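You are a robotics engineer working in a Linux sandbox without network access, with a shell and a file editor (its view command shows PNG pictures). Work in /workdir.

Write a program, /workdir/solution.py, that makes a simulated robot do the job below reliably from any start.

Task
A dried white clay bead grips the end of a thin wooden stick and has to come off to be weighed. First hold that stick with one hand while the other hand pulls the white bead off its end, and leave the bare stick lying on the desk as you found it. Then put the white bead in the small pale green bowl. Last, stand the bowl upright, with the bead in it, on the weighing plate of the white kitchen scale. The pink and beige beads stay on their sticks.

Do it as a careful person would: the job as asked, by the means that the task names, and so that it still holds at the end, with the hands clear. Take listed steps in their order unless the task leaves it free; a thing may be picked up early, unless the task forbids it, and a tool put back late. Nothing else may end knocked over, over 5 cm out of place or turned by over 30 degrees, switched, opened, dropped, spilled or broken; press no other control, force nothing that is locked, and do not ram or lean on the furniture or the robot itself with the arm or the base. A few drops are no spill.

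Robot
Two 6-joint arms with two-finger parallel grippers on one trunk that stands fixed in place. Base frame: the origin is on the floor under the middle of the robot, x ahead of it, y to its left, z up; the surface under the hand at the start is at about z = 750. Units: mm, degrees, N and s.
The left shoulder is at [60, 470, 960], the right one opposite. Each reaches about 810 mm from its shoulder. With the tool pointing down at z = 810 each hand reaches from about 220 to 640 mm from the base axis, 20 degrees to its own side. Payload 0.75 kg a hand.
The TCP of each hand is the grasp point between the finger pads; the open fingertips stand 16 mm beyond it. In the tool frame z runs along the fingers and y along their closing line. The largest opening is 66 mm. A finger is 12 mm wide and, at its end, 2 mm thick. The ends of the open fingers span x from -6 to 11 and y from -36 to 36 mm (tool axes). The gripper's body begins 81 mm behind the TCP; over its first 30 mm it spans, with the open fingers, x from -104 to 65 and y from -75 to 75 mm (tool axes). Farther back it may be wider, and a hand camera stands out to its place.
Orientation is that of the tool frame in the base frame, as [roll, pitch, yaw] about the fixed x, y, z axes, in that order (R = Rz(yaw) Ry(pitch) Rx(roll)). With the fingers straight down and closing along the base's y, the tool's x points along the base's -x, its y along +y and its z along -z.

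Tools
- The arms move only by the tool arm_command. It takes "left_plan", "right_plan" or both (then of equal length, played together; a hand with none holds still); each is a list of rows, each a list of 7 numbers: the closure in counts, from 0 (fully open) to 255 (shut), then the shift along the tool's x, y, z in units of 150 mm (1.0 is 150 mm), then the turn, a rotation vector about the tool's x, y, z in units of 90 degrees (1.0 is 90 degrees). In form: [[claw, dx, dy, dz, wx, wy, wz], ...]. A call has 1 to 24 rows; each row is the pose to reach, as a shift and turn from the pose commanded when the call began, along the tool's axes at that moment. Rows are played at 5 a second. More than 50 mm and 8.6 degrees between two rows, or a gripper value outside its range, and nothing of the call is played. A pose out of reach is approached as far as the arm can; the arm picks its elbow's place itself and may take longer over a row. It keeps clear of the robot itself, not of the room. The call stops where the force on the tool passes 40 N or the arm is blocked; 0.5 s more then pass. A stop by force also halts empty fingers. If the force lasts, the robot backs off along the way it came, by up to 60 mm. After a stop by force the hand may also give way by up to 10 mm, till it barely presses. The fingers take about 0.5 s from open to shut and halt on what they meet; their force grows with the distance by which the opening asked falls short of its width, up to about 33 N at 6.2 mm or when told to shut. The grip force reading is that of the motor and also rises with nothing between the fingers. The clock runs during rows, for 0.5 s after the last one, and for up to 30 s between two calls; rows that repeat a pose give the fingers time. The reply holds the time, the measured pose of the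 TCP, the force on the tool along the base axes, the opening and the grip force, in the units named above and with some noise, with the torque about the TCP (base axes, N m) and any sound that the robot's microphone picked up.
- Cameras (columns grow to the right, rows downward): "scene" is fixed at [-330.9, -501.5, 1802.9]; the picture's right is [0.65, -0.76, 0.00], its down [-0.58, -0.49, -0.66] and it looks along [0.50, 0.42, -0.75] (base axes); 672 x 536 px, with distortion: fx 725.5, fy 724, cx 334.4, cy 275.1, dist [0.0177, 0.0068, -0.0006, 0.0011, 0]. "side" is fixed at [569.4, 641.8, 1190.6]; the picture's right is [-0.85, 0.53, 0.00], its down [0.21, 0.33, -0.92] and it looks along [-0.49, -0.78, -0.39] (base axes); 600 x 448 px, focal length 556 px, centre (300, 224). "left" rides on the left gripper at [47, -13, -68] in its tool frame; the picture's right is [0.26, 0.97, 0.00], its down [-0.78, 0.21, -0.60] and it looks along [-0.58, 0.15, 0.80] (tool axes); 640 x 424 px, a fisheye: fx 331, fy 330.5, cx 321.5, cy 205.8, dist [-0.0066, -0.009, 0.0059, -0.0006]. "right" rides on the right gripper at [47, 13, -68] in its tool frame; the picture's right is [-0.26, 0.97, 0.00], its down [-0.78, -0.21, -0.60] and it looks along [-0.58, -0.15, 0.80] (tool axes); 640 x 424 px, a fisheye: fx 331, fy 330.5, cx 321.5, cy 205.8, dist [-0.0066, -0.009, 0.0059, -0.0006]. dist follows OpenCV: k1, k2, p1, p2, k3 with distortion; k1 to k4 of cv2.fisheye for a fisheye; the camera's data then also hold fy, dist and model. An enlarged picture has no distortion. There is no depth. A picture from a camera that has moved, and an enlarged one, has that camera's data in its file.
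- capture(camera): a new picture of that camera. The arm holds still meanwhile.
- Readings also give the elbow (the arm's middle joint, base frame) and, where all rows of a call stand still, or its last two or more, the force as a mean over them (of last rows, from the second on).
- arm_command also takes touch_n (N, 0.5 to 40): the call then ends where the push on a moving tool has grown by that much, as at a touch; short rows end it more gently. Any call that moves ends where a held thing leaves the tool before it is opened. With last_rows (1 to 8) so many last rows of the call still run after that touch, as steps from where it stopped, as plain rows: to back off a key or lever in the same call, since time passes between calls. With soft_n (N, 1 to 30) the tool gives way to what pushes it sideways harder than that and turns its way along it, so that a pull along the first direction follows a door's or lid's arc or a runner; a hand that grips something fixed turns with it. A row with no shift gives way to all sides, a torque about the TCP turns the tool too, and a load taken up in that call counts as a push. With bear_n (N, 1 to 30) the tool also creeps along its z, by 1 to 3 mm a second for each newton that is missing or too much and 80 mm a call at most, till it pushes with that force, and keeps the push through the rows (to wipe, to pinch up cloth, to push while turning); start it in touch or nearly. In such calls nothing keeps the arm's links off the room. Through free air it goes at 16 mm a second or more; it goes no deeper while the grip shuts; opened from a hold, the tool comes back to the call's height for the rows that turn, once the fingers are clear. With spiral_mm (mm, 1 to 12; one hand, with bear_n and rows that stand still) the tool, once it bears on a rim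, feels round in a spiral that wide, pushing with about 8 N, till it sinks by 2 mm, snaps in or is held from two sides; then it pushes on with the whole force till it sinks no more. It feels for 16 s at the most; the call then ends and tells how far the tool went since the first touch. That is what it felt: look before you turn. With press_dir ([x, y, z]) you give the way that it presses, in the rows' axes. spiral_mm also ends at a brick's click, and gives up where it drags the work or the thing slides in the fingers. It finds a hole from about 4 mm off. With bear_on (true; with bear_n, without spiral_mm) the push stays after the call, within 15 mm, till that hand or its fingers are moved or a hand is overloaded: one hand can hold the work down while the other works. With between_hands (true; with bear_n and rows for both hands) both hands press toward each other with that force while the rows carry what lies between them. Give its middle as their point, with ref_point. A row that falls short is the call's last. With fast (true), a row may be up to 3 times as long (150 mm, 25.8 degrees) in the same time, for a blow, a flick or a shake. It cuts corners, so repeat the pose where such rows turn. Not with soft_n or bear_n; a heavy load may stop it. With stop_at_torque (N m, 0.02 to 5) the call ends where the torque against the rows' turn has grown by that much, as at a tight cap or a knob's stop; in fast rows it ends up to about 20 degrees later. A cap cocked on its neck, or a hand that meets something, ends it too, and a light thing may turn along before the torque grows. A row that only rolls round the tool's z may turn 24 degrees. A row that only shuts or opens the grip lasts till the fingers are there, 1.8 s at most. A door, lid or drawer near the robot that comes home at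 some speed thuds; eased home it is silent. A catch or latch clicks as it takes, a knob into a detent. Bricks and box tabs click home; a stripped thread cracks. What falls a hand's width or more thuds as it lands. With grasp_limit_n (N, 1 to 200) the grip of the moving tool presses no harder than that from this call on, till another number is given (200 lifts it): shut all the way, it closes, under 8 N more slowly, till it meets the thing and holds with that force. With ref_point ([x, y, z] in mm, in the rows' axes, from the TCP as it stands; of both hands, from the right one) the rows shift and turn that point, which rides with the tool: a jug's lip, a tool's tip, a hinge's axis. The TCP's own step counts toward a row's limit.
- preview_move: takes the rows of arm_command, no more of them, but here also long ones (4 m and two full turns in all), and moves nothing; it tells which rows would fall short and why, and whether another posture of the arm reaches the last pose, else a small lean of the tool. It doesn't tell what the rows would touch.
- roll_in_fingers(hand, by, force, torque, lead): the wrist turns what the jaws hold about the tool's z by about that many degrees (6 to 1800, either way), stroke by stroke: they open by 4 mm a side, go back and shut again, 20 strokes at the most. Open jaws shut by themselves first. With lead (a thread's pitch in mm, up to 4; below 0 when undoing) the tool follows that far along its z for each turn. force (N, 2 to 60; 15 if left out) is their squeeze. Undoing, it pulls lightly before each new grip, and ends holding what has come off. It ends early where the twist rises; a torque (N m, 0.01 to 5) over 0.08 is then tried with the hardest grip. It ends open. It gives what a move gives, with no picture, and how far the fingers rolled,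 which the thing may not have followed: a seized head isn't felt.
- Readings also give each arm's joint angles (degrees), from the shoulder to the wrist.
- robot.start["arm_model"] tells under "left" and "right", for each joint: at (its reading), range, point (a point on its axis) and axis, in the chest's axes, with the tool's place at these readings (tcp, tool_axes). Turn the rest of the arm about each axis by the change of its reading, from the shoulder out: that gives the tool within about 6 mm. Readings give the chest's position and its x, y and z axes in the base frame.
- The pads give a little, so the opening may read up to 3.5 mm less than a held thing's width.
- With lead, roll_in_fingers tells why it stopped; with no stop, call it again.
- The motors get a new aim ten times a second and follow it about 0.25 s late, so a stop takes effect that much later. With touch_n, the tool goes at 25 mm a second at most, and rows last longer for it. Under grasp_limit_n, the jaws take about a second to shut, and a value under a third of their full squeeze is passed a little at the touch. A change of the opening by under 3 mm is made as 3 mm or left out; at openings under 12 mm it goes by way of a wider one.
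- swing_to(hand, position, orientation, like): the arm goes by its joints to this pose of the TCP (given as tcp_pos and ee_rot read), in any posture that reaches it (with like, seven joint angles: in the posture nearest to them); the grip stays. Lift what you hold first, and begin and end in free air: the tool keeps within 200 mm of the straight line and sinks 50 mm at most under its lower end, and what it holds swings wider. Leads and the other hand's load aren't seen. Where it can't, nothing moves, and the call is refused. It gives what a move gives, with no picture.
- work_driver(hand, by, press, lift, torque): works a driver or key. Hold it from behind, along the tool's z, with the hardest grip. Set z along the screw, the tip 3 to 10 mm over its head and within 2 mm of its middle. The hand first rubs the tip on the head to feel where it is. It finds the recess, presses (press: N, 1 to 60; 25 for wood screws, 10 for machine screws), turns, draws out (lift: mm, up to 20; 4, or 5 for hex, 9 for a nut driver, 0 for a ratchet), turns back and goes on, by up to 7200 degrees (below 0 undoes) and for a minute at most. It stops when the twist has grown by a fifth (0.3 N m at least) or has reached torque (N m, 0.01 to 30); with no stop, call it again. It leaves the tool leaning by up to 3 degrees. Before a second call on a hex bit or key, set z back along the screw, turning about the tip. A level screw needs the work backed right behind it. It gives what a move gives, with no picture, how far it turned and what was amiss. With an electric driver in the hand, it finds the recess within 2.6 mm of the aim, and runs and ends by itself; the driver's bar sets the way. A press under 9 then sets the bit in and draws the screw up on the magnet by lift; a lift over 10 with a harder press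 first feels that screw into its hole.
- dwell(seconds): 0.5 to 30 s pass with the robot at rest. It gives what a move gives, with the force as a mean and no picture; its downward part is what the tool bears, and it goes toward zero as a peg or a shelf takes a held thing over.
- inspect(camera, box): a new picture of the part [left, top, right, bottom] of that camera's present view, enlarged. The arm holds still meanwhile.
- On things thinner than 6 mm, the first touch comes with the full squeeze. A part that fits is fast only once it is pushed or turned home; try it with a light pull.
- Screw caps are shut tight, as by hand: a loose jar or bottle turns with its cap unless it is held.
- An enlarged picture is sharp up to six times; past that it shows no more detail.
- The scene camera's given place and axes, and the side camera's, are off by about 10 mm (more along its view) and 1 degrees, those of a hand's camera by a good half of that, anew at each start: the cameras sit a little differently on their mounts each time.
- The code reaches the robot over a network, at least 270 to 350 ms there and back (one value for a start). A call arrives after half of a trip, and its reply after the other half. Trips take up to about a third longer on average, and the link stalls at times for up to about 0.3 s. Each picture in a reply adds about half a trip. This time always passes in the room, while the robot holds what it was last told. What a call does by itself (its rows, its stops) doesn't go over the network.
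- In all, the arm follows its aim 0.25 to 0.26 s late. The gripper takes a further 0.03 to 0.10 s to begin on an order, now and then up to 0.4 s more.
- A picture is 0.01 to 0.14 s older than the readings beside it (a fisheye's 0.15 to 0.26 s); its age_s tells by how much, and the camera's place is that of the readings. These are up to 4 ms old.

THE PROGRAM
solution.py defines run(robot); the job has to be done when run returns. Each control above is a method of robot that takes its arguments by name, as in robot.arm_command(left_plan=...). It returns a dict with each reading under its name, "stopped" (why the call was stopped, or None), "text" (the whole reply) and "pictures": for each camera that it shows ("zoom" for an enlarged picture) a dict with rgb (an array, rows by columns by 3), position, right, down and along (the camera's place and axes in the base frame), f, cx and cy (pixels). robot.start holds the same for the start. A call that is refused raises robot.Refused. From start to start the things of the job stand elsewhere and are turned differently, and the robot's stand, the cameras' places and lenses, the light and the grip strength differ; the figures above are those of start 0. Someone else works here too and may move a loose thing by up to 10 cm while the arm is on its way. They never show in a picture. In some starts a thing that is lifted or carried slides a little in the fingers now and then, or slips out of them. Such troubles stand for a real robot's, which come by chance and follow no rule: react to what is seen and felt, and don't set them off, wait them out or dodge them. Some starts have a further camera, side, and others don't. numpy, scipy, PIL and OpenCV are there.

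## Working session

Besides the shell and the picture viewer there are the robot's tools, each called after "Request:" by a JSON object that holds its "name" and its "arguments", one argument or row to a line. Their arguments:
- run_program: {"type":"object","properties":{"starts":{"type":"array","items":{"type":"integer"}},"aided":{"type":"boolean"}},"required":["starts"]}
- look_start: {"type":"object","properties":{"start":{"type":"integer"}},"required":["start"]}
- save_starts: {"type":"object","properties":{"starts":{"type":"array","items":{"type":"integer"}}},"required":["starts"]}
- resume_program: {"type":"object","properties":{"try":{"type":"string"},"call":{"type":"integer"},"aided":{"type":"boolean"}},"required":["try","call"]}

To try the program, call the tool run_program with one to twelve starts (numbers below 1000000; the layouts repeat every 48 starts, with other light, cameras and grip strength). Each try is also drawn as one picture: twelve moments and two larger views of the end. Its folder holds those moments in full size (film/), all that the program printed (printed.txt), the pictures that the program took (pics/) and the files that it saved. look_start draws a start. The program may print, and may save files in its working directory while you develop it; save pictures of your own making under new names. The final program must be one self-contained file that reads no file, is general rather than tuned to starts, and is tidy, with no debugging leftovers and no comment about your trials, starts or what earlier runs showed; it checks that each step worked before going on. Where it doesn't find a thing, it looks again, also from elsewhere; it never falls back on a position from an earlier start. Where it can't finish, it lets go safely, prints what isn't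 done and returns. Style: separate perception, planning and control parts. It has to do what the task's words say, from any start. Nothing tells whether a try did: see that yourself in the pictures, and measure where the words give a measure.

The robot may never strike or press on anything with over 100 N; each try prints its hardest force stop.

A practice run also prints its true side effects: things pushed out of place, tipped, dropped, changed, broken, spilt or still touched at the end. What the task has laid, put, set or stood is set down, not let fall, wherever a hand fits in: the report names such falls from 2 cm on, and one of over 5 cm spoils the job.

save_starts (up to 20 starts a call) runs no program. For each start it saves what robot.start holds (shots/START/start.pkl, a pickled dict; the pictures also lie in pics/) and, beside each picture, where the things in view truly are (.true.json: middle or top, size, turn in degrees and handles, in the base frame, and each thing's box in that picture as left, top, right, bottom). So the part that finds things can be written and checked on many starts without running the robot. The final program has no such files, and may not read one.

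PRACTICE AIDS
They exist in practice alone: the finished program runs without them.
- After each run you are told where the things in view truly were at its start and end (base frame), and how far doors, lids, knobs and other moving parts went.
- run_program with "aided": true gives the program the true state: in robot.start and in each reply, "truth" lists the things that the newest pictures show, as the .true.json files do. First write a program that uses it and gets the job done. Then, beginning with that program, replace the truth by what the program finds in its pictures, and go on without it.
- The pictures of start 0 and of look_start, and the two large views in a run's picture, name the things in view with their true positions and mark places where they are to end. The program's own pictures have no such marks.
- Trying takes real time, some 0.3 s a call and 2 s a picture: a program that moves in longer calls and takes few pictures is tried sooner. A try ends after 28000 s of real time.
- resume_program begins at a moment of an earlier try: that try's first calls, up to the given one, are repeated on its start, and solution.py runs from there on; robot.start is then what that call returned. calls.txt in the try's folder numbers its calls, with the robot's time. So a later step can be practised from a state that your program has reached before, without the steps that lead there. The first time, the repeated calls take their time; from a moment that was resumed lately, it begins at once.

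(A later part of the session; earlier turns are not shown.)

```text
truly, at the start (base frame, mm): white bead stick middle [333.0, -14.0, 756.0], turned -90.0 degrees; white clay bead middle [296.0, -29.0, 760.0], turned -90.0 degrees; bead bowl top [241.0, -247.0, 757.0], turned 52.0 degrees; bead bowl middle [241.0, -247.0, 767.0], turned 52.0 degrees; kitchen scale pan top [328.0, 200.0, 768.0], turned -90.0 degrees; tablet next key middle [557.0, -368.0, 852.0], slid to -0.0 (shut 0.0, open 1.0); tablet back key middle [545.0, -356.0, 827.0], slid to -0.0 (shut 0.0, open 1.0); lamp head middle [652.0, -190.0, 1115.0], turned to 15.0 degrees (shut 0.0, open 30.0); kitchen scale tare button middle [247.0, 161.0, 769.0], slid to -0.0 (shut 0.0, open 2.0); tablet power key middle [527.0, -337.0, 787.0], slid to -0.0 (shut 0.0, open 1.0); kitchen scale middle [310.0, 200.0, 759.0], turned -90.0 degrees; white tablet middle [608.0, -294.0, 818.0], turned -136.0 degrees; tablet holder middle [611.0, -297.0, 817.0], turned to 0.1 degrees (shut 0.0, open -45.0); large display base middle [500.0, -510.0, 802.0], turned -90.0 degrees; tablet case stand middle [624.0, -311.0, 794.0], turned to 0.0 degrees (shut 0.0, open -40.0); turntable plate middle [500.0, -510.0, 791.0], turned to -0.0 degrees (shut 0.0, open 360.0)
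truly, at the end (base frame, mm): white bead stick middle [330.0, -16.0, 752.0], turned -69.0 degrees; white clay bead middle [242.0, -148.0, 768.0], turned 165.0 degrees; bead bowl top [240.0, -152.0, 757.0], turned 64.0 degrees; bead bowl middle [240.0, -152.0, 767.0], turned 64.0 degrees; kitchen scale pan top [328.0, 200.0, 768.0], turned -90.0 degrees; kitchen scale middle [310.0, 200.0, 759.0], turned -90.0 degrees; kitchen scale tare button middle [247.0, 161.0, 769.0], slid to -0.0 (shut 0.0, open 2.0); blue clay ball middle [465.0, 235.0, 769.0]; clear clay roller middle [495.0, 363.0, 762.0], turned -89.0 degrees; tablet back key middle [545.0, -356.0, 827.0], slid to -0.0 (shut 0.0, open 1.0); clear rolling paddle middle [465.0, 445.0, 767.0], turned -94.0 degrees; tablet power key middle [527.0, -337.0, 787.0], slid to -0.0 (shut 0.0, open 1.0); tablet next key middle [557.0, -368.0, 852.0], slid to -0.0 (shut 0.0, open 1.0); white work tile middle [495.0, 260.0, 753.0], turned -88.0 degrees; pink clay ball middle [530.0, 295.0, 768.0]; large display base middle [500.0, -510.0, 802.0], turned -90.0 degrees
truly, parts that move: tablet next key slides from 0 (shut) to 1 (open) mm: -0 at the start, -0 to -0 on the way, -0 at the end; tablet back key slides from 0 (shut) to 1 (open) mm: -0 at the start, -0 to -0 on the way, -0 at the end; lamp head turns from 0 (shut) to 30 (open) degrees: 15 at the start, 15 to 15 on the way, 15 at the end; kitchen scale tare button slides from 0 (shut) to 2 (open) mm: -0 at the start, -0 to -0 on the way, -0 at the end; tablet power key slides from 0 (shut) to 1 (open) mm: -0 at the start, -0 to -0 on the way, -0 at the end; tablet holder turns from 0 (shut) to -45 (open) degrees: 0.1 at the start, 0.1 to 0.1 on the way, 0.1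 at the end; tablet case stand turns from 0 (shut) to -40 (open) degrees: 0 at the start, 0 to 0 on the way, 0 at the end; turntable plate turns from 0 (shut) to 360 (open) degrees: -0 at the start, -0 to -0 on the way, -0 at the end
 score=0.675, normal=array([0., 0., 1.]))
While trying to stand the bowl on the scale: out of reach.
   91 mv t=155 l [328.9 208.  890.1] e [ 1.2 -0.7 -0.5] dq [-0.   0.2 -0.1  0.1 -0.3  0.2] F [2.0, -3.2, 7.0] w 65.7 q [-44 -68  98   0  59   0]
   92 see scale [328.6 207.8 765.7] h -1.3 fit 0.26 out 0.67 [0. 0.]
scale Sighting(p=array([328.6, 207.8, 765.7]), heading=np.float64(-1.3275661841081732), score=0.6666666666666666, normal=array([0., 0., 1.]))
While trying to stand the bowl on the scale: out of reach.
   93 mv t=157 l [327.8 208.9 889.5] e [ 0.1  0.2 -1.2] dq [ 0.1  0.2 -0.  -0.1  0.  -0.3] F [7.3, -8.6, -4.9] w 65.7 q [-44 -68  98   0  59   0]
   94 see scale [328.9 207.9 765.9] h -1.4 fit 0.29 out 0.68 [0. 0.]
scale Sighting(p=array([328.9, 207.9, 765.9]), heading=np.float64(-1.372989292138854), score=0.675, normal=array([0., 0., 1.]))
While trying to stand the bowl on the scale: out of reach.
   95 mv t=160 l [326.5 210.5 889.7] e [-1.5  1.7 -1.2] dq [ 0.   0.1  0.1 -0.   0.4 -0. ] F [8.3, -7.7, -4.0] w 65.7 q [-44 -68  98   0  60   0]
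   96 see scale [329.  207.8 765.4] h -1.3 fit 0.34 out 0.68 [0. 0.]
scale Sighting(p=array([329. , 207.8, 765.4]), heading=np.float64(-1.3068814978358894), score=0.6833333333333333, normal=array([0., 0., 1.]))
While trying to stand the bowl on the scale: out of reach.
   97 mv t=163 l [329.7 208.  892.3] e [ 1.6 -0.7  1.9] dq [-0.  -0.1 -0.3  0.2  0.1  0. ] F [-1.3, 2.6, -7.2] w 65.7 q [-44 -68  98   0  59   0]
   98 see scale [328.7 207.7 765.5] h -1.3 fit 0.24 out 0.67 [0. 0.]
scale Sighting(p=array([328.7, 207.7, 765.5]), heading=np.float64(-1.2863267056968775), score=0.6666666666666666, normal=array([0., 0., 1.]))
While trying to stand the bowl on the scale: out of reach.
   99 mv t=165 l [328.7 207.  891.3] e [ 0.9 -1.6  0.8] dq [-0.1 -0.1 -0.1  0.  -0.4 -0.1] F [1.6, 0.4, 5.7] w 65.7 q [-44 -68  98   0  59   0]
  100 see scale [328.6 207.9 765.4] h -1.4 fit 0.25 out 0.67 [0. 0.]
scale Sighting(p=array([328.6, 207.9, 765.4]), heading=np.float64(-1.3630011121548966), score=0.6666666666666666, normal=array([0., 0., 1.]))
While trying to stand the bowl on the scale: out of reach.
Not done: stand the bowl on the scale.
  101 mv t=169 l [309.5 336.9 930.4] e [-0.5 -1.5  0.4] dq [ 0.  -0.2  0.1 -0.6 -0.2  0.5] F [12.3, -7.5, -1.9] w 65.7 q [-28 -87 114  -1  63   1]
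  101 mv t=169 r [ 309.2 -339.4  929.1] e [-0.8 -1.  -0.9] dq [-0.   0.1  0.1 -0.1  0.2  0.2] F [-9.1, -6.9, -3.8] w 66.0 q [ 28 -87 114   0  63   0]

start 8: the program crashed; ended at 31 s after 15 calls; force stops 1, the hardest at 46 N; side effects: stick is still touched; picture: runs/009_start8/film.png
truly, at the start (base frame, mm): white bead stick middle [333.0, 86.0, 756.0], turned -90.0 degrees; white clay bead middle [296.0, 71.0, 760.0], turned -90.0 degrees; bead bowl top [327.0, -205.0, 757.0], turned 73.0 degrees; bead bowl middle [327.0, -205.0, 767.0], turned 73.0 degrees; kitchen scale pan top [328.0, 300.0, 768.0], turned -90.0 degrees; tablet next key middle [557.0, -268.0, 852.0], slid to -0.0 (shut 0.0, open 1.0); tablet back key middle [545.0, -256.0, 827.0], slid to -0.0 (shut 0.0, open 1.0); tablet power key middle [527.0, -237.0, 787.0], slid to -0.0 (shut 0.0, open 1.0); green modelling tool middle [483.0, -28.0, 756.0], turned 37.0 degrees; steel detail rod middle [544.0, -70.0, 756.0], turned 36.0 degrees; white tablet middle [608.0, -194.0, 818.0], turned -136.0 degrees; clay trimming middle [455.0, 6.0, 754.0], turned -90.0 degrees; tablet holder middle [611.0, -197.0, 817.0], turned to 0.1 degrees (shut 0.0, open -45.0); kitchen scale middle [310.0, 300.0, 759.0], turned -90.0 degrees; kitchen scale tare button middle [247.0, 261.0, 769.0], slid to -0.0 (shut 0.0, open 2.0); pink tablet case middle [578.0, -162.0, 756.0], turned -136.0 degrees
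truly, at the end (base frame, mm): white bead stick middle [331.0, 92.0, 786.0], turned -95.0 degrees; white clay bead middle [293.0, 78.0, 791.0], turned -95.0 degrees; bead bowl top [327.0, -205.0, 757.0], turned 73.0 degrees; bead bowl middle [327.0, -205.0, 767.0], turned 73.0 degrees; kitchen scale pan top [328.0, 300.0, 768.0], turned -90.0 degrees; pointed clay offcut middle [485.0, 71.0, 755.0]; kitchen scale tare button middle [247.0, 261.0, 769.0], slid to -0.0 (shut 0.0, open 2.0); green modelling tool middle [483.0, -28.0, 756.0], turned 37.0 degrees; kitchen scale middle [310.0, 300.0, 759.0], turned -90.0 degrees; creased clay boot middle [553.0, 22.0, 758.0]; large display base middle [500.0, -410.0, 802.0], turned -90.0 degrees; turntable plate middle [500.0, -410.0, 791.0], turned to -0.0 degrees (shut 0.0, open 360.0); big clay offcut middle [552.0, -27.0, 755.0]; grey craft mat middle [565.0, 1.0, 751.0], turned -90.0 degrees; clay trimming middle [574.0, 9.0, 754.0], turned -90.0 degrees; steel detail rod middle [544.0, -70.0, 756.0], turned 36.0 degrees
truly, parts that move: tablet next key slides from 0 (shut) to 1 (open) mm: -0 at the start, -0 to -0 on the way, -0 at the end; tablet back key slides from 0 (shut) to 1 (open) mm: -0 at the start, -0 to -0 on the way, -0 at the end; tablet power key slides from 0 (shut) to 1 (open) mm: -0 at the start, -0 to -0 on the way, -0 at the end; tablet holder turns from 0 (shut) to -45 (open) degrees: 0.1 at the start, 0.1 to 0.1 on the way, 0.1 at the end; kitchen scale tare button slides from 0 (shut) to 2 (open) mm: -0 at the start, -0 to -0 on the way, -0 at the end; turntable plate turns from 0 (shut) to 360 (open) degrees: -0 at the start, -0 to -0 on the way, -0 at the end
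 78.6 757.3] h 21.8 fit 0.61 out 1.00 [0. 0.]
    8 mv t=20 l [315.6  85.  801.9] e [ 0.2 -0.8  2.6] dq [-0.1 -0.1 -0.4  0.   0.6  0.1] F [-8.6, 13.2, 4.4] w 40.0 q [-56 -45  80   0  55 -78]
    9 see stick with the white bead [297.8  78.  757.5] h 22.0 fit 0.67 out 1.00 [0. 0.]
   10 grip left (20,) w 20.0 g 0.0
   11 mv t=25 l [336.5  93.3 778.2] e [-1.  -0.7  1.2] dq [-0.1 -0.4  0.4 -0.  -0.5 -0.2] F [-9.4, 10.9, 5.3] w 20.0 q [-54 -41  79   0  52 -76]
   12 mv t=27 l [337.1  94.7 764.7] e [-0.4  0.7  5.7] dq [ 0.  -0.8  0.2 -0.   0.6 -0. ] F [-3.7, 3.7, 18.3] w 21.6 q [-54 -40  79   0  50 -76]
   STOP 13 t: 28.0
left_tcp_pos: [337.3, 95.5, 764.2]
left_ee_rot: [179.9, 0.1, -158.1]
left_force: [1.1, -1.0, -1.2]
left_mean force: [-6.37, 7.73, 20.58]
left_ft_torque: [-0.37, -0.16, 0.05]
left_gripper_width: 5.5
left_grasp_force: 0.0
left_joint angles: [53.5, 39.0, 0.0, 90.6, 0.0, 50.4, 75.3]
left_elbow: [199.9, 280.9, 1156.1]
right_tcp_pos: [309.0, -339.0, 930.9]
right_ee_rot: [179.5, 0.7, -152.5]
righ
While trying to pull the white bead off its stick: a move was stopped: stopped in row 1 (left hand): the force on the tool passed its limit at 46 N (the readings are from after the stop); the commanded pose is now the measured one.
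   14 grip right (44,) w 44.0 g 0.0
   15 mv t=31 l [334.2  99.  794.7] e [-2.8  2.8 -5.3] dq [-0.   0.6  0.1 -0.1  0.5  0.2] F [-1.5, 2.8, -9.0] w 2.6 q [-54 -43  79   0  56 -75]
Traceback (most recent call last):
  File "solution.py", line 1136, in run
    try: _run(Spy(robot))
         ~~~~^^^^^^^^^^^^
  File "solution.py", line 1095, in run
    Job(robot).run()
    ~~~~~~~~~~~~~~^^
  File "solution.py", line 835, in run
    self.steps[name]()
    ~~~~~~~~~~~~~~~~^^
  File "solution.py", line 948, in pull_bead
    self.motion.move({"left": holding_pose(self.bead_in_left),
                              ~~~~~~~~~~~~^^^^^^^^^^^^^^^^^^^
  File "solution.py", line 600, in holding_pose
    return placed(leaned(pointing_down(-90), 90, 30), bead_in_hand, PULL_POINT)
  File "solution.py", line 530, in placed
    return Pose(point - R @ tool_point, R)
                        ~~^~~~~~~~~~~~
ValueError: matmul: Input operand 1 does not have enough dimensions (has 0, gufunc core with signature (n?,k),(k,m?)->(n?,m?) requires 1)

start 9: the program ran to its end; ended at 92 s after 57 calls; force stops 0; side effects: stick is still touched; picture: runs/009_start9/film.png
truly, at the start (base frame, mm): white bead stick middle [483.0, -14.0, 756.0], turned -90.0 degrees; white clay bead middle [446.0, -29.0, 760.0], turned -90.0 degrees; bead bowl top [379.0, -151.0, 757.0], turned -130.0 degrees; bead bowl middle [379.0, -151.0, 767.0], turned -130.0 degrees; kitchen scale pan top [478.0, 200.0, 768.0], turned -90.0 degrees; kitchen scale tare button middle [397.0, 161.0, 769.0], slid to -0.0 (shut 0.0, open 2.0); kitchen scale middle [460.0, 200.0, 759.0], turned -90.0 degrees
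truly, at the end (base frame, mm): white bead stick middle [306.0, 336.0, 918.0], turned 112.0 degrees; white clay bead middle [271.0, 354.0, 928.0], turned 114.0 degrees; bead bowl top [379.0, -151.0, 757.0], turned -130.0 degrees; bead bowl middle [379.0, -151.0, 767.0], turned -130.0 degrees; kitchen scale pan top [478.0, 200.0, 768.0], turned -90.0 degrees; kitchen scale tare button middle [397.0, 161.0, 769.0], slid to -0.0 (shut 0.0, open 2.0); kitchen scale middle [460.0, 200.0, 759.0], turned -90.0 degrees; blue clay ball middle [615.0, 235.0, 769.0]; striped work cloth middle [414.0, 632.0, 752.0], its own corners [[300.0, 728.0, 751.0], [314.0, 525.0, 751.0], [523.0, 542.0, 751.0], [506.0, 744.0, 753.0]], 94% lying open; clear rolling paddle middle [615.0, 445.0, 767.0], turned -94.0 degrees; clear clay roller middle [645.0, 363.0, 762.0], turned -89.0 degrees; white work tile middle [645.0, 260.0, 753.0], turned -88.0 degrees; tablet power key middle [677.0, -337.0, 787.0], slid to -0.0 (shut 0.0, open 1.0); offcut tub lid middle [610.0, 555.0, 792.0], turned -82.0 degrees; tablet back key middle [695.0, -356.0, 827.0], slid to -0.0 (shut 0.0, open 1.0); large display base middle [650.0, -510.0, 802.0], turned -90.0 degrees
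truly, parts that move: kitchen scale tare button slides from 0 (shut) to 2 (open) mm: -0 at the start, -0 to -0 on the way, -0 at the end; turntable plate turns from 0 (shut) to 360 (open) degrees: -0 at the start, -0 to -0 on the way, -0 at the end; tablet power key slides from 0 (shut) to 1 (open) mm: -0 at the start, -0 to -0 on the way, -0 at the end; tablet back key slides from 0 (shut) to 1 (open) mm: -0 at the start, -0 to -0 on the way, -0 at the end

   42 mv t=70 r [349.5 -89.4 919.5] e [-0.5  1.2 -1.3] dq [ 0.3  0.1  0.1 -0.1 -0.5  0.2] F [9.0, 8.9, -5.6] w 44.0 q [ 41 -64  97  49  39  97]
bead in left [43.1  0.9  1.7] [43.1  0.9  1.7] 0.0
   44 mv t=72 r [351.8 -55.6 864.8] e [ 0.6 -1.2  2.1] dq [-0.3 -0.2 -0.  -0.2  0.5 -0. ] F [-8.0, -9.9, 4.3] w 44.0 q [ 44 -54  94  57  34  90]
   45 MISS white bead [317.2  11.1 813. ] [317.2  11.1 813. ] fit 0.12 out 0.00
While trying to pull the white bead off its stick: the white bead went out of sight.
   46 grip right (44,) w 44.0 g 0.1
   47 mv t=76 l [350.8  38.8 796.6] e [-0.1  0.6 -1.3] dq [ 0.   0.1  0.2 -0.3 -0.2  0.1] F [12.6, -12.7, -5.9] w 2.7 q [ -49  -44   87  -41   30 -106]
   47 mv t=76 r [349.8 -90.5 919.6] e [-0.2  0.1 -1.2] dq [-0.   0.2 -0.   0.2  0.1 -0.3] F [10.6, 11.0, -6.1] w 44.0 q [ 41 -64  97  50  40  96]
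bead in left [43.1  0.9  1.7] [43.1  0.9  1.7] 0.0
   49 mv t=78 r [350.7 -54.  863.7] e [ 0.6 -0.   1.4] dq [ 0.  -0.2  0.  -0.2 -0.2  0.3] F [-8.1, -9.3, 4.0] w 44.0 q [ 45 -54  94  57  33  90]
   50 MISS white bead [316.1  10.1 813. ] [316.1  10.1 813. ] fit 0.12 out 0.00
While trying to pull the white bead off its stick: the white bead went out of sight.
   51 grip right (44,) w 44.0 g 0.0
   52 mv t=82 l [350.4  38.1 797.8] e [-0.5 -0.1 -0.1] dq [-0.2 -0.  -0.   0.8 -0.1 -0.6] F [-11.3, 12.7, 3.9] w 2.7 q [ -49  -44   86  -40   30 -107]
   52 mv t=82 r [349.5 -90.3 919. ] e [-0.5  0.3 -1.8] dq [ 0.2  0.1  0.2  0.1 -0.5 -0. ] F [11.3, 10.7, -5.1] w 44.0 q [ 41 -64  98  49  39  97]
bead in left [43.1  0.9  1.7] [43.1  0.9  1.7] 0.0
   54 mv t=84 r [349.6 -54.9 864.4] e [ 0.3 -0.1  1.1] dq [-0.2 -0.1 -0.1  0.2  0.3 -0.3] F [-8.8, -9.7, 4.7] w 44.0 q [ 45 -55  94  57  33  90]
   55 MISS white bead [295.8 -28.2 813. ] [350.4 -66.2 903.1] fit 0.12 out 0.12
While trying to pull the white bead off its stick: the white bead went out of sight.
Not done: pull the white bead off its stick.
Not done: lay the bare stick where it was.
Not done: put the bead in the bowl.
Not done: stand the bowl on the scale.
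   56 mv t=86 l [349.   39.  850.8] e [-1.6  1.6 -4.2] dq [ 0.   0.3  0.4 -0.2 -0.1  0.2] F [-1.8, 2.3, -9.6] w 2.7 q [ -49  -50   85  -33   37 -115]
   57 mv t=92 l [309.9 336.9 931.9] e [-0.1 -1.5  1.9] dq [ 0.4 -0.6  0.2 -1.1 -0.4  0.8] F [12.6, -7.2, -2.3] w 2.7 q [-27 -88 114  -1  63   1]
   57 mv t=92 r [ 309.  -338.1  931.5] e [-1.   0.3  1.5] dq [-0.3 -0.5  0.2  0.7 -0.  -0.6] F [7.9, 4.1, -2.5] w 44.0 q [ 27 -88 114   1  63  -1]

start 10: the program ran to its end; ended at 147 s after 87 calls; force stops 0; side effects: none; picture: runs/009_start10/film.png
truly, at the start (base frame, mm): white bead stick middle [333.0, 36.0, 756.0], turned -90.0 degrees; white clay bead middle [296.0, 21.0, 760.0], turned -90.0 degrees; bead bowl top [269.0, -88.0, 757.0], turned -144.0 degrees; bead bowl middle [269.0, -88.0, 767.0], turned -144.0 degrees; kitchen scale pan top [328.0, 250.0, 768.0], turned -90.0 degrees; green modelling tool middle [483.0, -78.0, 756.0], turned 37.0 degrees; clay trimming middle [455.0, -44.0, 754.0], turned -90.0 degrees; steel detail rod middle [544.0, -120.0, 756.0], turned 36.0 degrees; kitchen scale middle [310.0, 250.0, 759.0], turned -90.0 degrees; big clay offcut middle [552.0, -77.0, 755.0]; tablet back key middle [545.0, -306.0, 827.0], slid to -0.0 (shut 0.0, open 1.0); tablet next key middle [557.0, -318.0, 852.0], slid to -0.0 (shut 0.0, open 1.0); tablet power key middle [527.0, -287.0, 787.0], slid to -0.0 (shut 0.0, open 1.0); kitchen scale tare button middle [247.0, 211.0, 769.0], slid to -0.0 (shut 0.0, open 2.0); blue clay ball middle [465.0, 285.0, 769.0]; pointed clay offcut middle [485.0, 21.0, 755.0]
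truly, at the end (base frame, mm): white bead stick middle [332.0, 34.0, 752.0], turned -69.0 degrees; white clay bead middle [323.0, 261.0, 785.0], turned 6.0 degrees; bead bowl top [334.0, 248.0, 775.0], turned -101.0 degrees; bead bowl middle [334.0, 248.0, 785.0], turned -101.0 degrees; kitchen scale pan top [328.0, 250.0, 768.0], turned -90.0 degrees; kitchen scale middle [310.0, 250.0, 759.0], turned -90.0 degrees; kitchen scale tare button middle [247.0, 211.0, 769.0], slid to -0.0 (shut 0.0, open 2.0); blue clay ball middle [465.0, 285.0, 769.0]; white work tile middle [495.0, 310.0, 753.0], turned -88.0 degrees; tablet back key middle [545.0, -306.0, 827.0], slid to -0.0 (shut 0.0, open 1.0); large display base middle [500.0, -460.0, 802.0], turned -90.0 degrees; tablet next key middle [557.0, -318.0, 852.0], slid to -0.0 (shut 0.0, open 1.0); clear clay roller middle [495.0, 413.0, 762.0], turned -89.0 degrees; turntable plate middle [500.0, -460.0, 791.0], turned to -0.0 degrees (shut 0.0, open 360.0); tablet power key middle [527.0, -287.0, 787.0], slid to -0.0 (shut 0.0, open 1.0); pink clay ball middle [530.0, 345.0, 768.0]
truly, parts that move: tablet back key slides from 0 (shut) to 1 (open) mm: -0 at the start, -0 to -0 on the way, -0 at the end; tablet next key slides from 0 (shut) to 1 (open) mm: -0 at the start, -0 to -0 on the way, -0 at the end; tablet power key slides from 0 (shut) to 1 (open) mm: -0 at the start, -0 to -0 on the way, -0 at the end; kitchen scale tare button slides from 0 (shut) to 2 (open) mm: -0 at the start, -0 to -0 on the way, -0 at the end; turntable plate turns from 0 (shut) to 360 (open) degrees: -0 at the start, -0 to -0 on the way, -0 at the end
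83.5]), heading=0.0, score=0.9, normal=array([-0.,  0.,  1.])) Sighting(p=array([268.8, -85.8, 783.4]), heading=0.0, score=0.7888888888888889, normal=array([-0.,  0.,  1.]))
   66 mv t=115 l [298.7 -55.6 787.3] e [0.9 0.7 0. ] dq [ 0.1 -0.   0.1 -0.   0.   0.2] F [-10.2, 20.1, 3.6] w 22.3 q [-60 -26  48 -19  62 -12]
   67 grip left (0,) w 2.9 g 28.8
   70 mv t=121 l [297.5 -55.9 803.6] e [-1.4  1.1 -2.3] dq [-0.   0.1  0.2 -0.1  0.1 -0.2] F [6.3, -11.7, -6.7] w 2.9 q [-60 -27  48 -19  64 -12]
held [  2.8 -36.2  16.1] [  4.5 -38.   17.1] 0.6444444444444445 [ 1.1  0.7 57. ] [-0.4  0.2 57. ]
   72 mv t=125 l [318.3 137.  810.7] e [ 0.5 -4.6  4.8] dq [-0.1 -0.5 -0.1 -1.6 -0.3  1.4] F [11.3, -11.6, -8.2] w 2.9 q [-46 -58 104 -25  31 -26]
   73 mv t=126 l [318.6 136.5 824.6] e [ 0.3 -0.5  0.7] dq [-0.  -0.1  0.1 -0.1 -0.3  0. ] F [-1.9, 0.4, -11.2] w 2.9 q [-46 -59 104 -24  33 -27]
   75 mv t=131 l [333.  291.  824.8] e [-0.1  0.1  0.9] dq [ 0.3 -0.1 -0.1 -0.4  0.5  0.4] F [-7.2, 4.5, 2.0] w 2.9 q [-23 -70 121 -30  35   1]
held [  1.9 -35.9  15.4] [  4.5 -38.   17.1] 0.35555555555555557 [-0.2  0.5 57. ]
   78 mv t=133 l [334.4 291.5 806.2] e [1.3 0.6 1.3] dq [ 0.2 -0.3  0.1 -0.1 -0.2  0.2] F [3.0, -1.0, 9.8] w 2.9 q [-23 -67 121 -33  31   4]
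   79 mv t=134 l [335.  290.8 805.8] e [ 1.9 -0.1  3.9] dq [ 0.1 -0.7  0.1 -0.1 -0.   0.2] F [-1.0, 3.7, 17.0] w 2.9 q [-23 -67 121 -33  31   5]
   81 grip left (18,) w 18.0 g 0.0
   82 mv t=140 l [334.2 303.2 844.5] e [ 0.3 -0.1  0.6] dq [-0.1 -0.1 -0.   0.2 -0.1 -0.2] F [-2.0, -1.7, -11.8] w 18.0 q [-21 -74 121 -27  38   1]
   83 grip left (66.0,) w 65.5 g 0.0
   84 mv t=143 l [325.7 289.5 919.5] e [-0.3  1.4 -0.7] dq [ 0.2 -0.4  0.6 -0.2 -0.7  0.2] F [0.8, 1.3, -10.2] w 65.5 q [-24 -84 115 -21  52 -13]
   85 see bowl [334.8 247.9 803.2] h 0.0 fit 0.72 out 0.61 [0.4 0.8]
   85 see white bead [325.7 259.5 783.3] h 0.0 fit 0.77 out 1.00 [0. 0.]
bowl Sighting(p=array([334.8, 247.9, 803.2]), heading=0.0, score=0.6111111111111112, normal=array([0., 0., 1.])) bead Sighting(p=array([325.7, 259.5, 783.3]), heading=0.0, score=1.0, normal=array([0., 0., 1.]))
   86 MISS scale [288.6 249.4 768. ] [293.3 249.5 767.4] fit 0.17 out 0.62
scale None
   87 mv t=147 l [310.2 338.7 931.2] e [0.2 0.3 1.2] dq [ 0.1 -0.2 -0.1 -0.   0.1  0. ] F [11.2, -5.6, -1.4] w 65.5 q [-28 -87 114   0  63   0]
   87 mv t=147 r [ 310.1 -339.   929.4] e [ 0.1 -0.6 -0.6] dq [-0.5 -0.   0.2  0.6 -0.2 -0.6] F [-7.5, -4.3, -1.1] w 66.0 q [ 27 -87 114   1  63  -1]

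start 11: the program ran to its end; ended at 153 s after 88 calls; force stops 0; side effects: none; picture: runs/009_start11/film.png
truly, at the start (base frame, mm): white bead stick middle [383.0, 36.0, 756.0], turned -90.0 degrees; white clay bead middle [346.0, 21.0, 760.0], turned -90.0 degrees; bead bowl top [337.0, -66.0, 757.0], turned 151.0 degrees; bead bowl middle [337.0, -66.0, 767.0], turned 151.0 degrees; kitchen scale pan top [378.0, 250.0, 768.0], turned -90.0 degrees; kitchen scale middle [360.0, 250.0, 759.0], turned -90.0 degrees; kitchen scale tare button middle [297.0, 211.0, 769.0], slid to -0.0 (shut 0.0, open 2.0); green modelling tool middle [533.0, -78.0, 756.0], turned 37.0 degrees; blue clay ball middle [515.0, 285.0, 769.0]; pointed clay offcut middle [535.0, 21.0, 755.0]; white work tile middle [545.0, 310.0, 753.0], turned -88.0 degrees; steel detail rod middle [594.0, -120.0, 756.0], turned 36.0 degrees; black clay ball middle [588.0, 275.0, 765.0]; pink clay ball middle [580.0, 345.0, 768.0]; big clay offcut middle [602.0, -77.0, 755.0]; creased clay boot middle [603.0, -28.0, 758.0]
truly, at the end (base frame, mm): white bead stick middle [382.0, 35.0, 752.0], turned -69.0 degrees; white clay bead middle [364.0, 261.0, 785.0], turned 96.0 degrees; bead bowl top [372.0, 249.0, 775.0], turned 167.0 degrees; bead bowl middle [372.0, 249.0, 785.0], turned 167.0 degrees; kitchen scale pan top [378.0, 250.0, 768.0], turned -90.0 degrees; kitchen scale middle [360.0, 250.0, 759.0], turned -90.0 degrees; kitchen scale tare button middle [297.0, 211.0, 769.0], slid to -0.0 (shut 0.0, open 2.0); blue clay ball middle [515.0, 285.0, 769.0]; white work tile middle [545.0, 310.0, 753.0], turned -88.0 degrees; large display base middle [550.0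, -460.0, 802.0], turned -90.0 degrees; clear clay roller middle [545.0, 413.0, 762.0], turned -89.0 degrees; turntable plate middle [550.0, -460.0, 791.0], turned to -0.0 degrees (shut 0.0, open 360.0); tablet back key middle [595.0, -306.0, 827.0], slid to -0.0 (shut 0.0, open 1.0); tablet next key middle [607.0, -318.0, 852.0], slid to -0.0 (shut 0.0, open 1.0); tablet power key middle [577.0, -287.0, 787.0], slid to -0.0 (shut 0.0, open 1.0); clear rolling paddle middle [515.0, 495.0, 767.0], turned -94.0 degrees
truly, parts that move: kitchen scale tare button slides from 0 (shut) to 2 (open) mm: -0 at the start, -0 to -0 on the way, -0 at the end; turntable plate turns from 0 (shut) to 360 (open) degrees: -0 at the start, -0 to -0 on the way, -0 at the end; tablet back key slides from 0 (shut) to 1 (open) mm: -0 at the start, -0 to -0 on the way, -0 at the end; tablet next key slides from 0 (shut) to 1 (open) mm: -0 at the start, -0 to -0 on the way, -0 at the end; tablet power key slides from 0 (shut) to 1 (open) mm: -0 at the start, -0 to -0 on the way, -0 at the end
444444444444444, normal=array([ 0. , -0.1,  1. ]))
   67 mv t=120 l [303.  -53.3 787.6] e [ 0.7 -0.4  0.3] dq [ 0.   0.1 -0.2  0.1  0.  -0.4] F [-7.3, 20.5, 3.9] w 21.8 q [-71 -25  48  18  63  22]
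   68 grip left (0,) w 3.4 g 31.1
   71 mv t=126 l [303.7 -52.7 804.2] e [ 0.3  1.2 -1.4] dq [ 0.   0.1  0.1  0.2  0.1 -0.1] F [8.0, -21.0, -5.4] w 3.4 q [-71 -27  47  18  65  23]
held [ 6.6 37.1 15. ] [ 3.8 36.7 16.4] 0.4888888888888889 [-0.6  0.1 57. ] [ 0.8 -3.  56.9]
   73 mv t=129 l [319.9 100.3 809.7] e [-0.4 -3.   4.1] dq [-0.1 -0.6  0.1 -0.2 -0.4  0.3] F [8.0, -16.3, -6.2] w 3.4 q [-62 -50  90  23  45  13]
   74 mv t=130 l [319.9 100.  824.9] e [ 0.  -0.3  1.3] dq [ 0.2 -0.3  0.1 -0.6 -0.3  0.5] F [-0.8, 0.7, -10.6] w 3.4 q [-62 -52  90  21  47  15]
   76 mv t=135 l [337.  251.6 825.6] e [ 0.9 -0.8  2. ] dq [-0.  -0.4  0.2  0.4 -0.4 -0.3] F [-5.6, 2.9, 3.6] w 3.4 q [-46 -68 117  26  33  23]
held [ 6.5 37.5 15.1] [ 3.8 36.7 16.4] 0.28888888888888886 [-1.   1.3 57. ]
   79 mv t=137 l [335.8 252.5 805.1] e [-0.3  0.1  0.5] dq [ 0.1 -0.1 -0.  -0.6  0.1  0.6] F [-0.2, -1.7, 7.5] w 3.4 q [-46 -64 117  28  30  21]
   80 mv t=139 l [336.5 252.  804.2] e [ 0.4 -0.4  2.6] dq [ 0.1 -0.5 -0.  -0.6  0.2  0.6] F [-2.3, -1.5, 13.1] w 3.4 q [-46 -64 117  28  30  20]
   82 grip left (18,) w 18.4 g 0.0
   83 mv t=144 l [325.8 250.7 843.2] e [0.4 0.  0.6] dq [ 0.1 -0.1 -0.1 -0.1  0.1 -0.1] F [2.8, -2.4, -8.1] w 18.4 q [-47 -71 117  24  36  24]
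   84 grip left (66.0,) w 65.5 g 0.0
   85 mv t=147 l [338.2 252.9 918.8] e [-1.5  0.4 -1.4] dq [-0.1 -0.2  0.5  0.1 -0.5 -0.2] F [0.4, -0.5, -9.9] w 65.5 q [-46 -80 110  18  51  34]
   86 see bowl [373.8 261.4 799.5] h 0.0 fit 0.74 out 0.77 [ 2.7 -2.2]
   86 see white bead [366.7 273.4 782.7] h 0.0 fit 0.71 out 0.65 [0. 0.]
bowl Sighting(p=array([373.8, 261.4, 799.5]), heading=0.0, score=0.7666666666666667, normal=array([ 0., -0.,  1.])) bead Sighting(p=array([366.7, 273.4, 782.7]), heading=0.0, score=0.6527777777777778, normal=array([0., 0., 1.]))
   87 see scale [378.3 262.4 764.5] h -2.5 fit 0.22 out 0.70 [0. 0.]
scale Sighting(p=array([378.3, 262.4, 764.5]), heading=np.float64(-2.5452782110249306), score=0.7, normal=array([0., 0., 1.]))
   88 mv t=152 l [310.3 337.2 931.7] e [ 0.3 -1.2  1.7] dq [ 0.  -0.1 -0.3 -0.3  0.3  0.4] F [10.7, -6.6, -2.5] w 65.5 q [-28 -87 114   0  63   0]
   88 mv t=152 r [ 309.7 -338.5  930.6] e [-0.3 -0.1  0.6] dq [-0.3 -0.4  0.3  0.6 -0.4 -0.2] F [-11.4, -5.8, -1.8] w 66.1 q [ 27 -88 114   1  63   0]

start 12: the program ran to its end; ended at 234 s after 142 calls; force stops 0; side effects: none; picture: runs/009_start12/film.png
truly, at the start (base frame, mm): white bead stick middle [333.0, 86.0, 756.0], turned -90.0 degrees; white clay bead middle [296.0, 71.0, 760.0], turned -90.0 degrees; bead bowl top [277.0, -229.0, 757.0], turned -41.0 degrees; bead bowl middle [277.0, -229.0, 767.0], turned -41.0 degrees; kitchen scale pan top [328.0, 300.0, 768.0], turned -90.0 degrees; blue clay ball middle [465.0, 335.0, 769.0]; kitchen scale middle [310.0, 300.0, 759.0], turned -90.0 degrees; pointed clay offcut middle [485.0, 71.0, 755.0]; black clay ball middle [538.0, 325.0, 765.0]; kitchen scale tare button middle [247.0,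 261.0, 769.0], slid to -0.0 (shut 0.0, open 2.0); white work tile middle [495.0, 360.0, 753.0], turned -88.0 degrees; smooth clay boot middle [613.0, 111.0, 783.0]; pink clay bead middle [670.0, 142.0, 837.0], turned -108.0 degrees; beige clay bead middle [686.0, 188.0, 837.0], turned -108.0 degrees; pink clay ball middle [530.0, 395.0, 768.0]; clay trimming middle [455.0, 6.0, 754.0], turned -90.0 degrees
truly, at the end (base frame, mm): white bead stick middle [331.0, 86.0, 752.0], turned -68.0 degrees; white clay bead middle [298.0, -164.0, 760.0], turned 5.0 degrees; bead bowl top [333.0, 296.0, 775.0], turned -72.0 degrees; bead bowl middle [333.0, 296.0, 785.0], turned -72.0 degrees; kitchen scale pan top [328.0, 300.0, 768.0], turned -90.0 degrees; kitchen scale middle [310.0, 300.0, 759.0], turned -90.0 degrees; kitchen scale tare button middle [247.0, 261.0, 769.0], slid to -0.0 (shut 0.0, open 2.0); blue clay ball middle [465.0, 335.0, 769.0]; large display base middle [500.0, -410.0, 802.0], turned -90.0 degrees; turntable plate middle [500.0, -410.0, 791.0], turned to -0.0 degrees (shut 0.0, open 360.0); white work tile middle [495.0, 360.0, 753.0], turned -88.0 degrees; modelling turntable middle [500.0, -410.0, 766.0], turned -90.0 degrees; tablet next key middle [557.0, -268.0, 852.0], slid to -0.0 (shut 0.0, open 1.0); tablet back key middle [545.0, -256.0, 827.0], slid to -0.0 (shut 0.0, open 1.0); tablet power key middle [527.0, -237.0, 787.0], slid to -0.0 (shut 0.0, open 1.0); clear clay roller middle [495.0, 463.0, 762.0], turned -89.0 degrees
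truly, parts that move: kitchen scale tare button slides from 0 (shut) to 2 (open) mm: -0 at the start, -0 to -0 on the way, -0 at the end; turntable plate turns from 0 (shut) to 360 (open) degrees: -0 at the start, -0 to -0 on the way, -0 at the end; tablet next key slides from 0 (shut) to 1 (open) mm: -0 at the start, -0 to -0 on the way, -0 at the end; tablet back key slides from 0 (shut) to 1 (open) mm: -0 at the start, -0 to -0 on the way, -0 at the end; tablet power key slides from 0 (shut) to 1 (open) mm: -0 at the start, -0 to -0 on the way, -0 at the end
8] e [-0.6 -0.3 -0.8] dq [-0.1 -0.   0.3  0.  -0.4 -0.2] F [2.1, -5.2, 6.0] w 21.9 q [-62 -32  62 -15  46 -44]
  125 grip left (0,) w 4.3 g 32.6
  128 mv t=210 l [293.8 -52.  802.4] e [ 0.2 -0.8  0.4] dq [-0.1 -0.   0.   0.2 -0.3 -0.6] F [6.9, -11.9, -7.9] w 4.3 q [-62 -34  62 -14  48 -45]
held [  3.6 -35.4  27.6] [  3.3 -38.8  15.1] 0.5777777777777777 [ -3.  -12.6  55.5] [-0.6  0.3 57. ]
  130 mv t=215 l [329.2 181.4 804.8] e [-2.  -4.8  2.8] dq [-0.3 -0.1 -0.2 -1.1  0.4  0.6] F [11.2, -10.0, -9.8] w 4.3 q [-37 -56 102 -28  43  13]
  131 mv t=216 l [329.3 181.8 822.4] e [0.1 0.4 2.4] dq [ 0.2 -0.3  0.  -0.1  0.4  0.4] F [-2.7, 0.0, -11.3] w 4.3 q [-37 -58 102 -27  46  12]
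  132 mv t=220 l [353.4 331.9 820.4] e [-1.1 -2.5  0.4] dq [ 0.1 -0.1  0.3 -1.4 -0.1  1.2] F [12.1, -4.6, -8.3] w 4.3 q [-14 -64 113 -25  49  34]
held [  4.3 -37.6  20.1] [  3.3 -38.8  15.1] 0.4888888888888889 [ 0.3  2.2 57. ]
  135 mv t=222 l [356.2 333.6 805.3] e [ 1.7 -0.8  4.3] dq [ 0.2 -0.7 -0.  -0.6  0.2  0.4] F [3.5, 2.2, 15.1] w 4.3 q [-14 -61 113 -26  46  35]
  137 grip left (18,) w 18.4 g 0.0
  138 mv t=228 l [362.5 344.1 842.4] e [ 0.7 -0.8 -0.9] dq [ 0.2  0.3 -0.1 -0.7  0.   0.5] F [-1.8, -1.0, -11.2] w 18.4 q [-11 -66 111 -24  53  34]
  139 grip left (66.0,) w 65.9 g 0.1
  140 mv t=231 l [348.1 336.8 919.8] e [-0.5  1.6  1.3] dq [ 0.1 -0.3  0.1  0.2  0.2 -0.1] F [-0.6, 0.7, -10.4] w 65.9 q [-14 -77 107 -19  66  24]
  141 see bowl [333.5 299.  798. ] h 0.0 fit 0.81 out 0.96 [ 0.4 -0.5]
  141 MISS white bead [353.5 293.5 782.5] [348.6 295.8 780.3] fit 0.30 out 0.11
bowl Sighting(p=array([333.5, 299. , 798. ]), heading=0.0, score=0.9555555555555556, normal=array([ 0., -0.,  1.])) bead None
While trying to stand the bowl on the scale: the bead is not in the bowl.
While trying to put the bead in the bowl: the bead is lost.
While trying to put the bead in the bowl: the bead is lost.
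While trying to put the bead in the bowl: the bead is lost.
While trying to put the bead in the bowl: the bead is lost.
While trying to put the bead in the bowl: the bead is lost.
While trying to put the bead in the bowl: the bead is lost.
Not done: put the bead in the bowl.
Not done: stand the bowl on the scale.
  142 mv t=234 l [310.4 338.  931.6] e [ 0.4 -0.4  1.6] dq [ 0.  -0.2 -0.1 -0.1  0.  -0.1] F [13.8, -4.6, -1.4] w 65.9 q [-28 -87 114   0  63   0]
  142 mv t=234 r [ 310.3 -339.   926.3] e [ 0.3 -0.6 -3.7] dq [-0.2  0.7  0.1  0.1 -0.3  0.2] F [4.0, 0.0, 7.5] w 65.9 q [ 28 -87 114   0  63   0]
```

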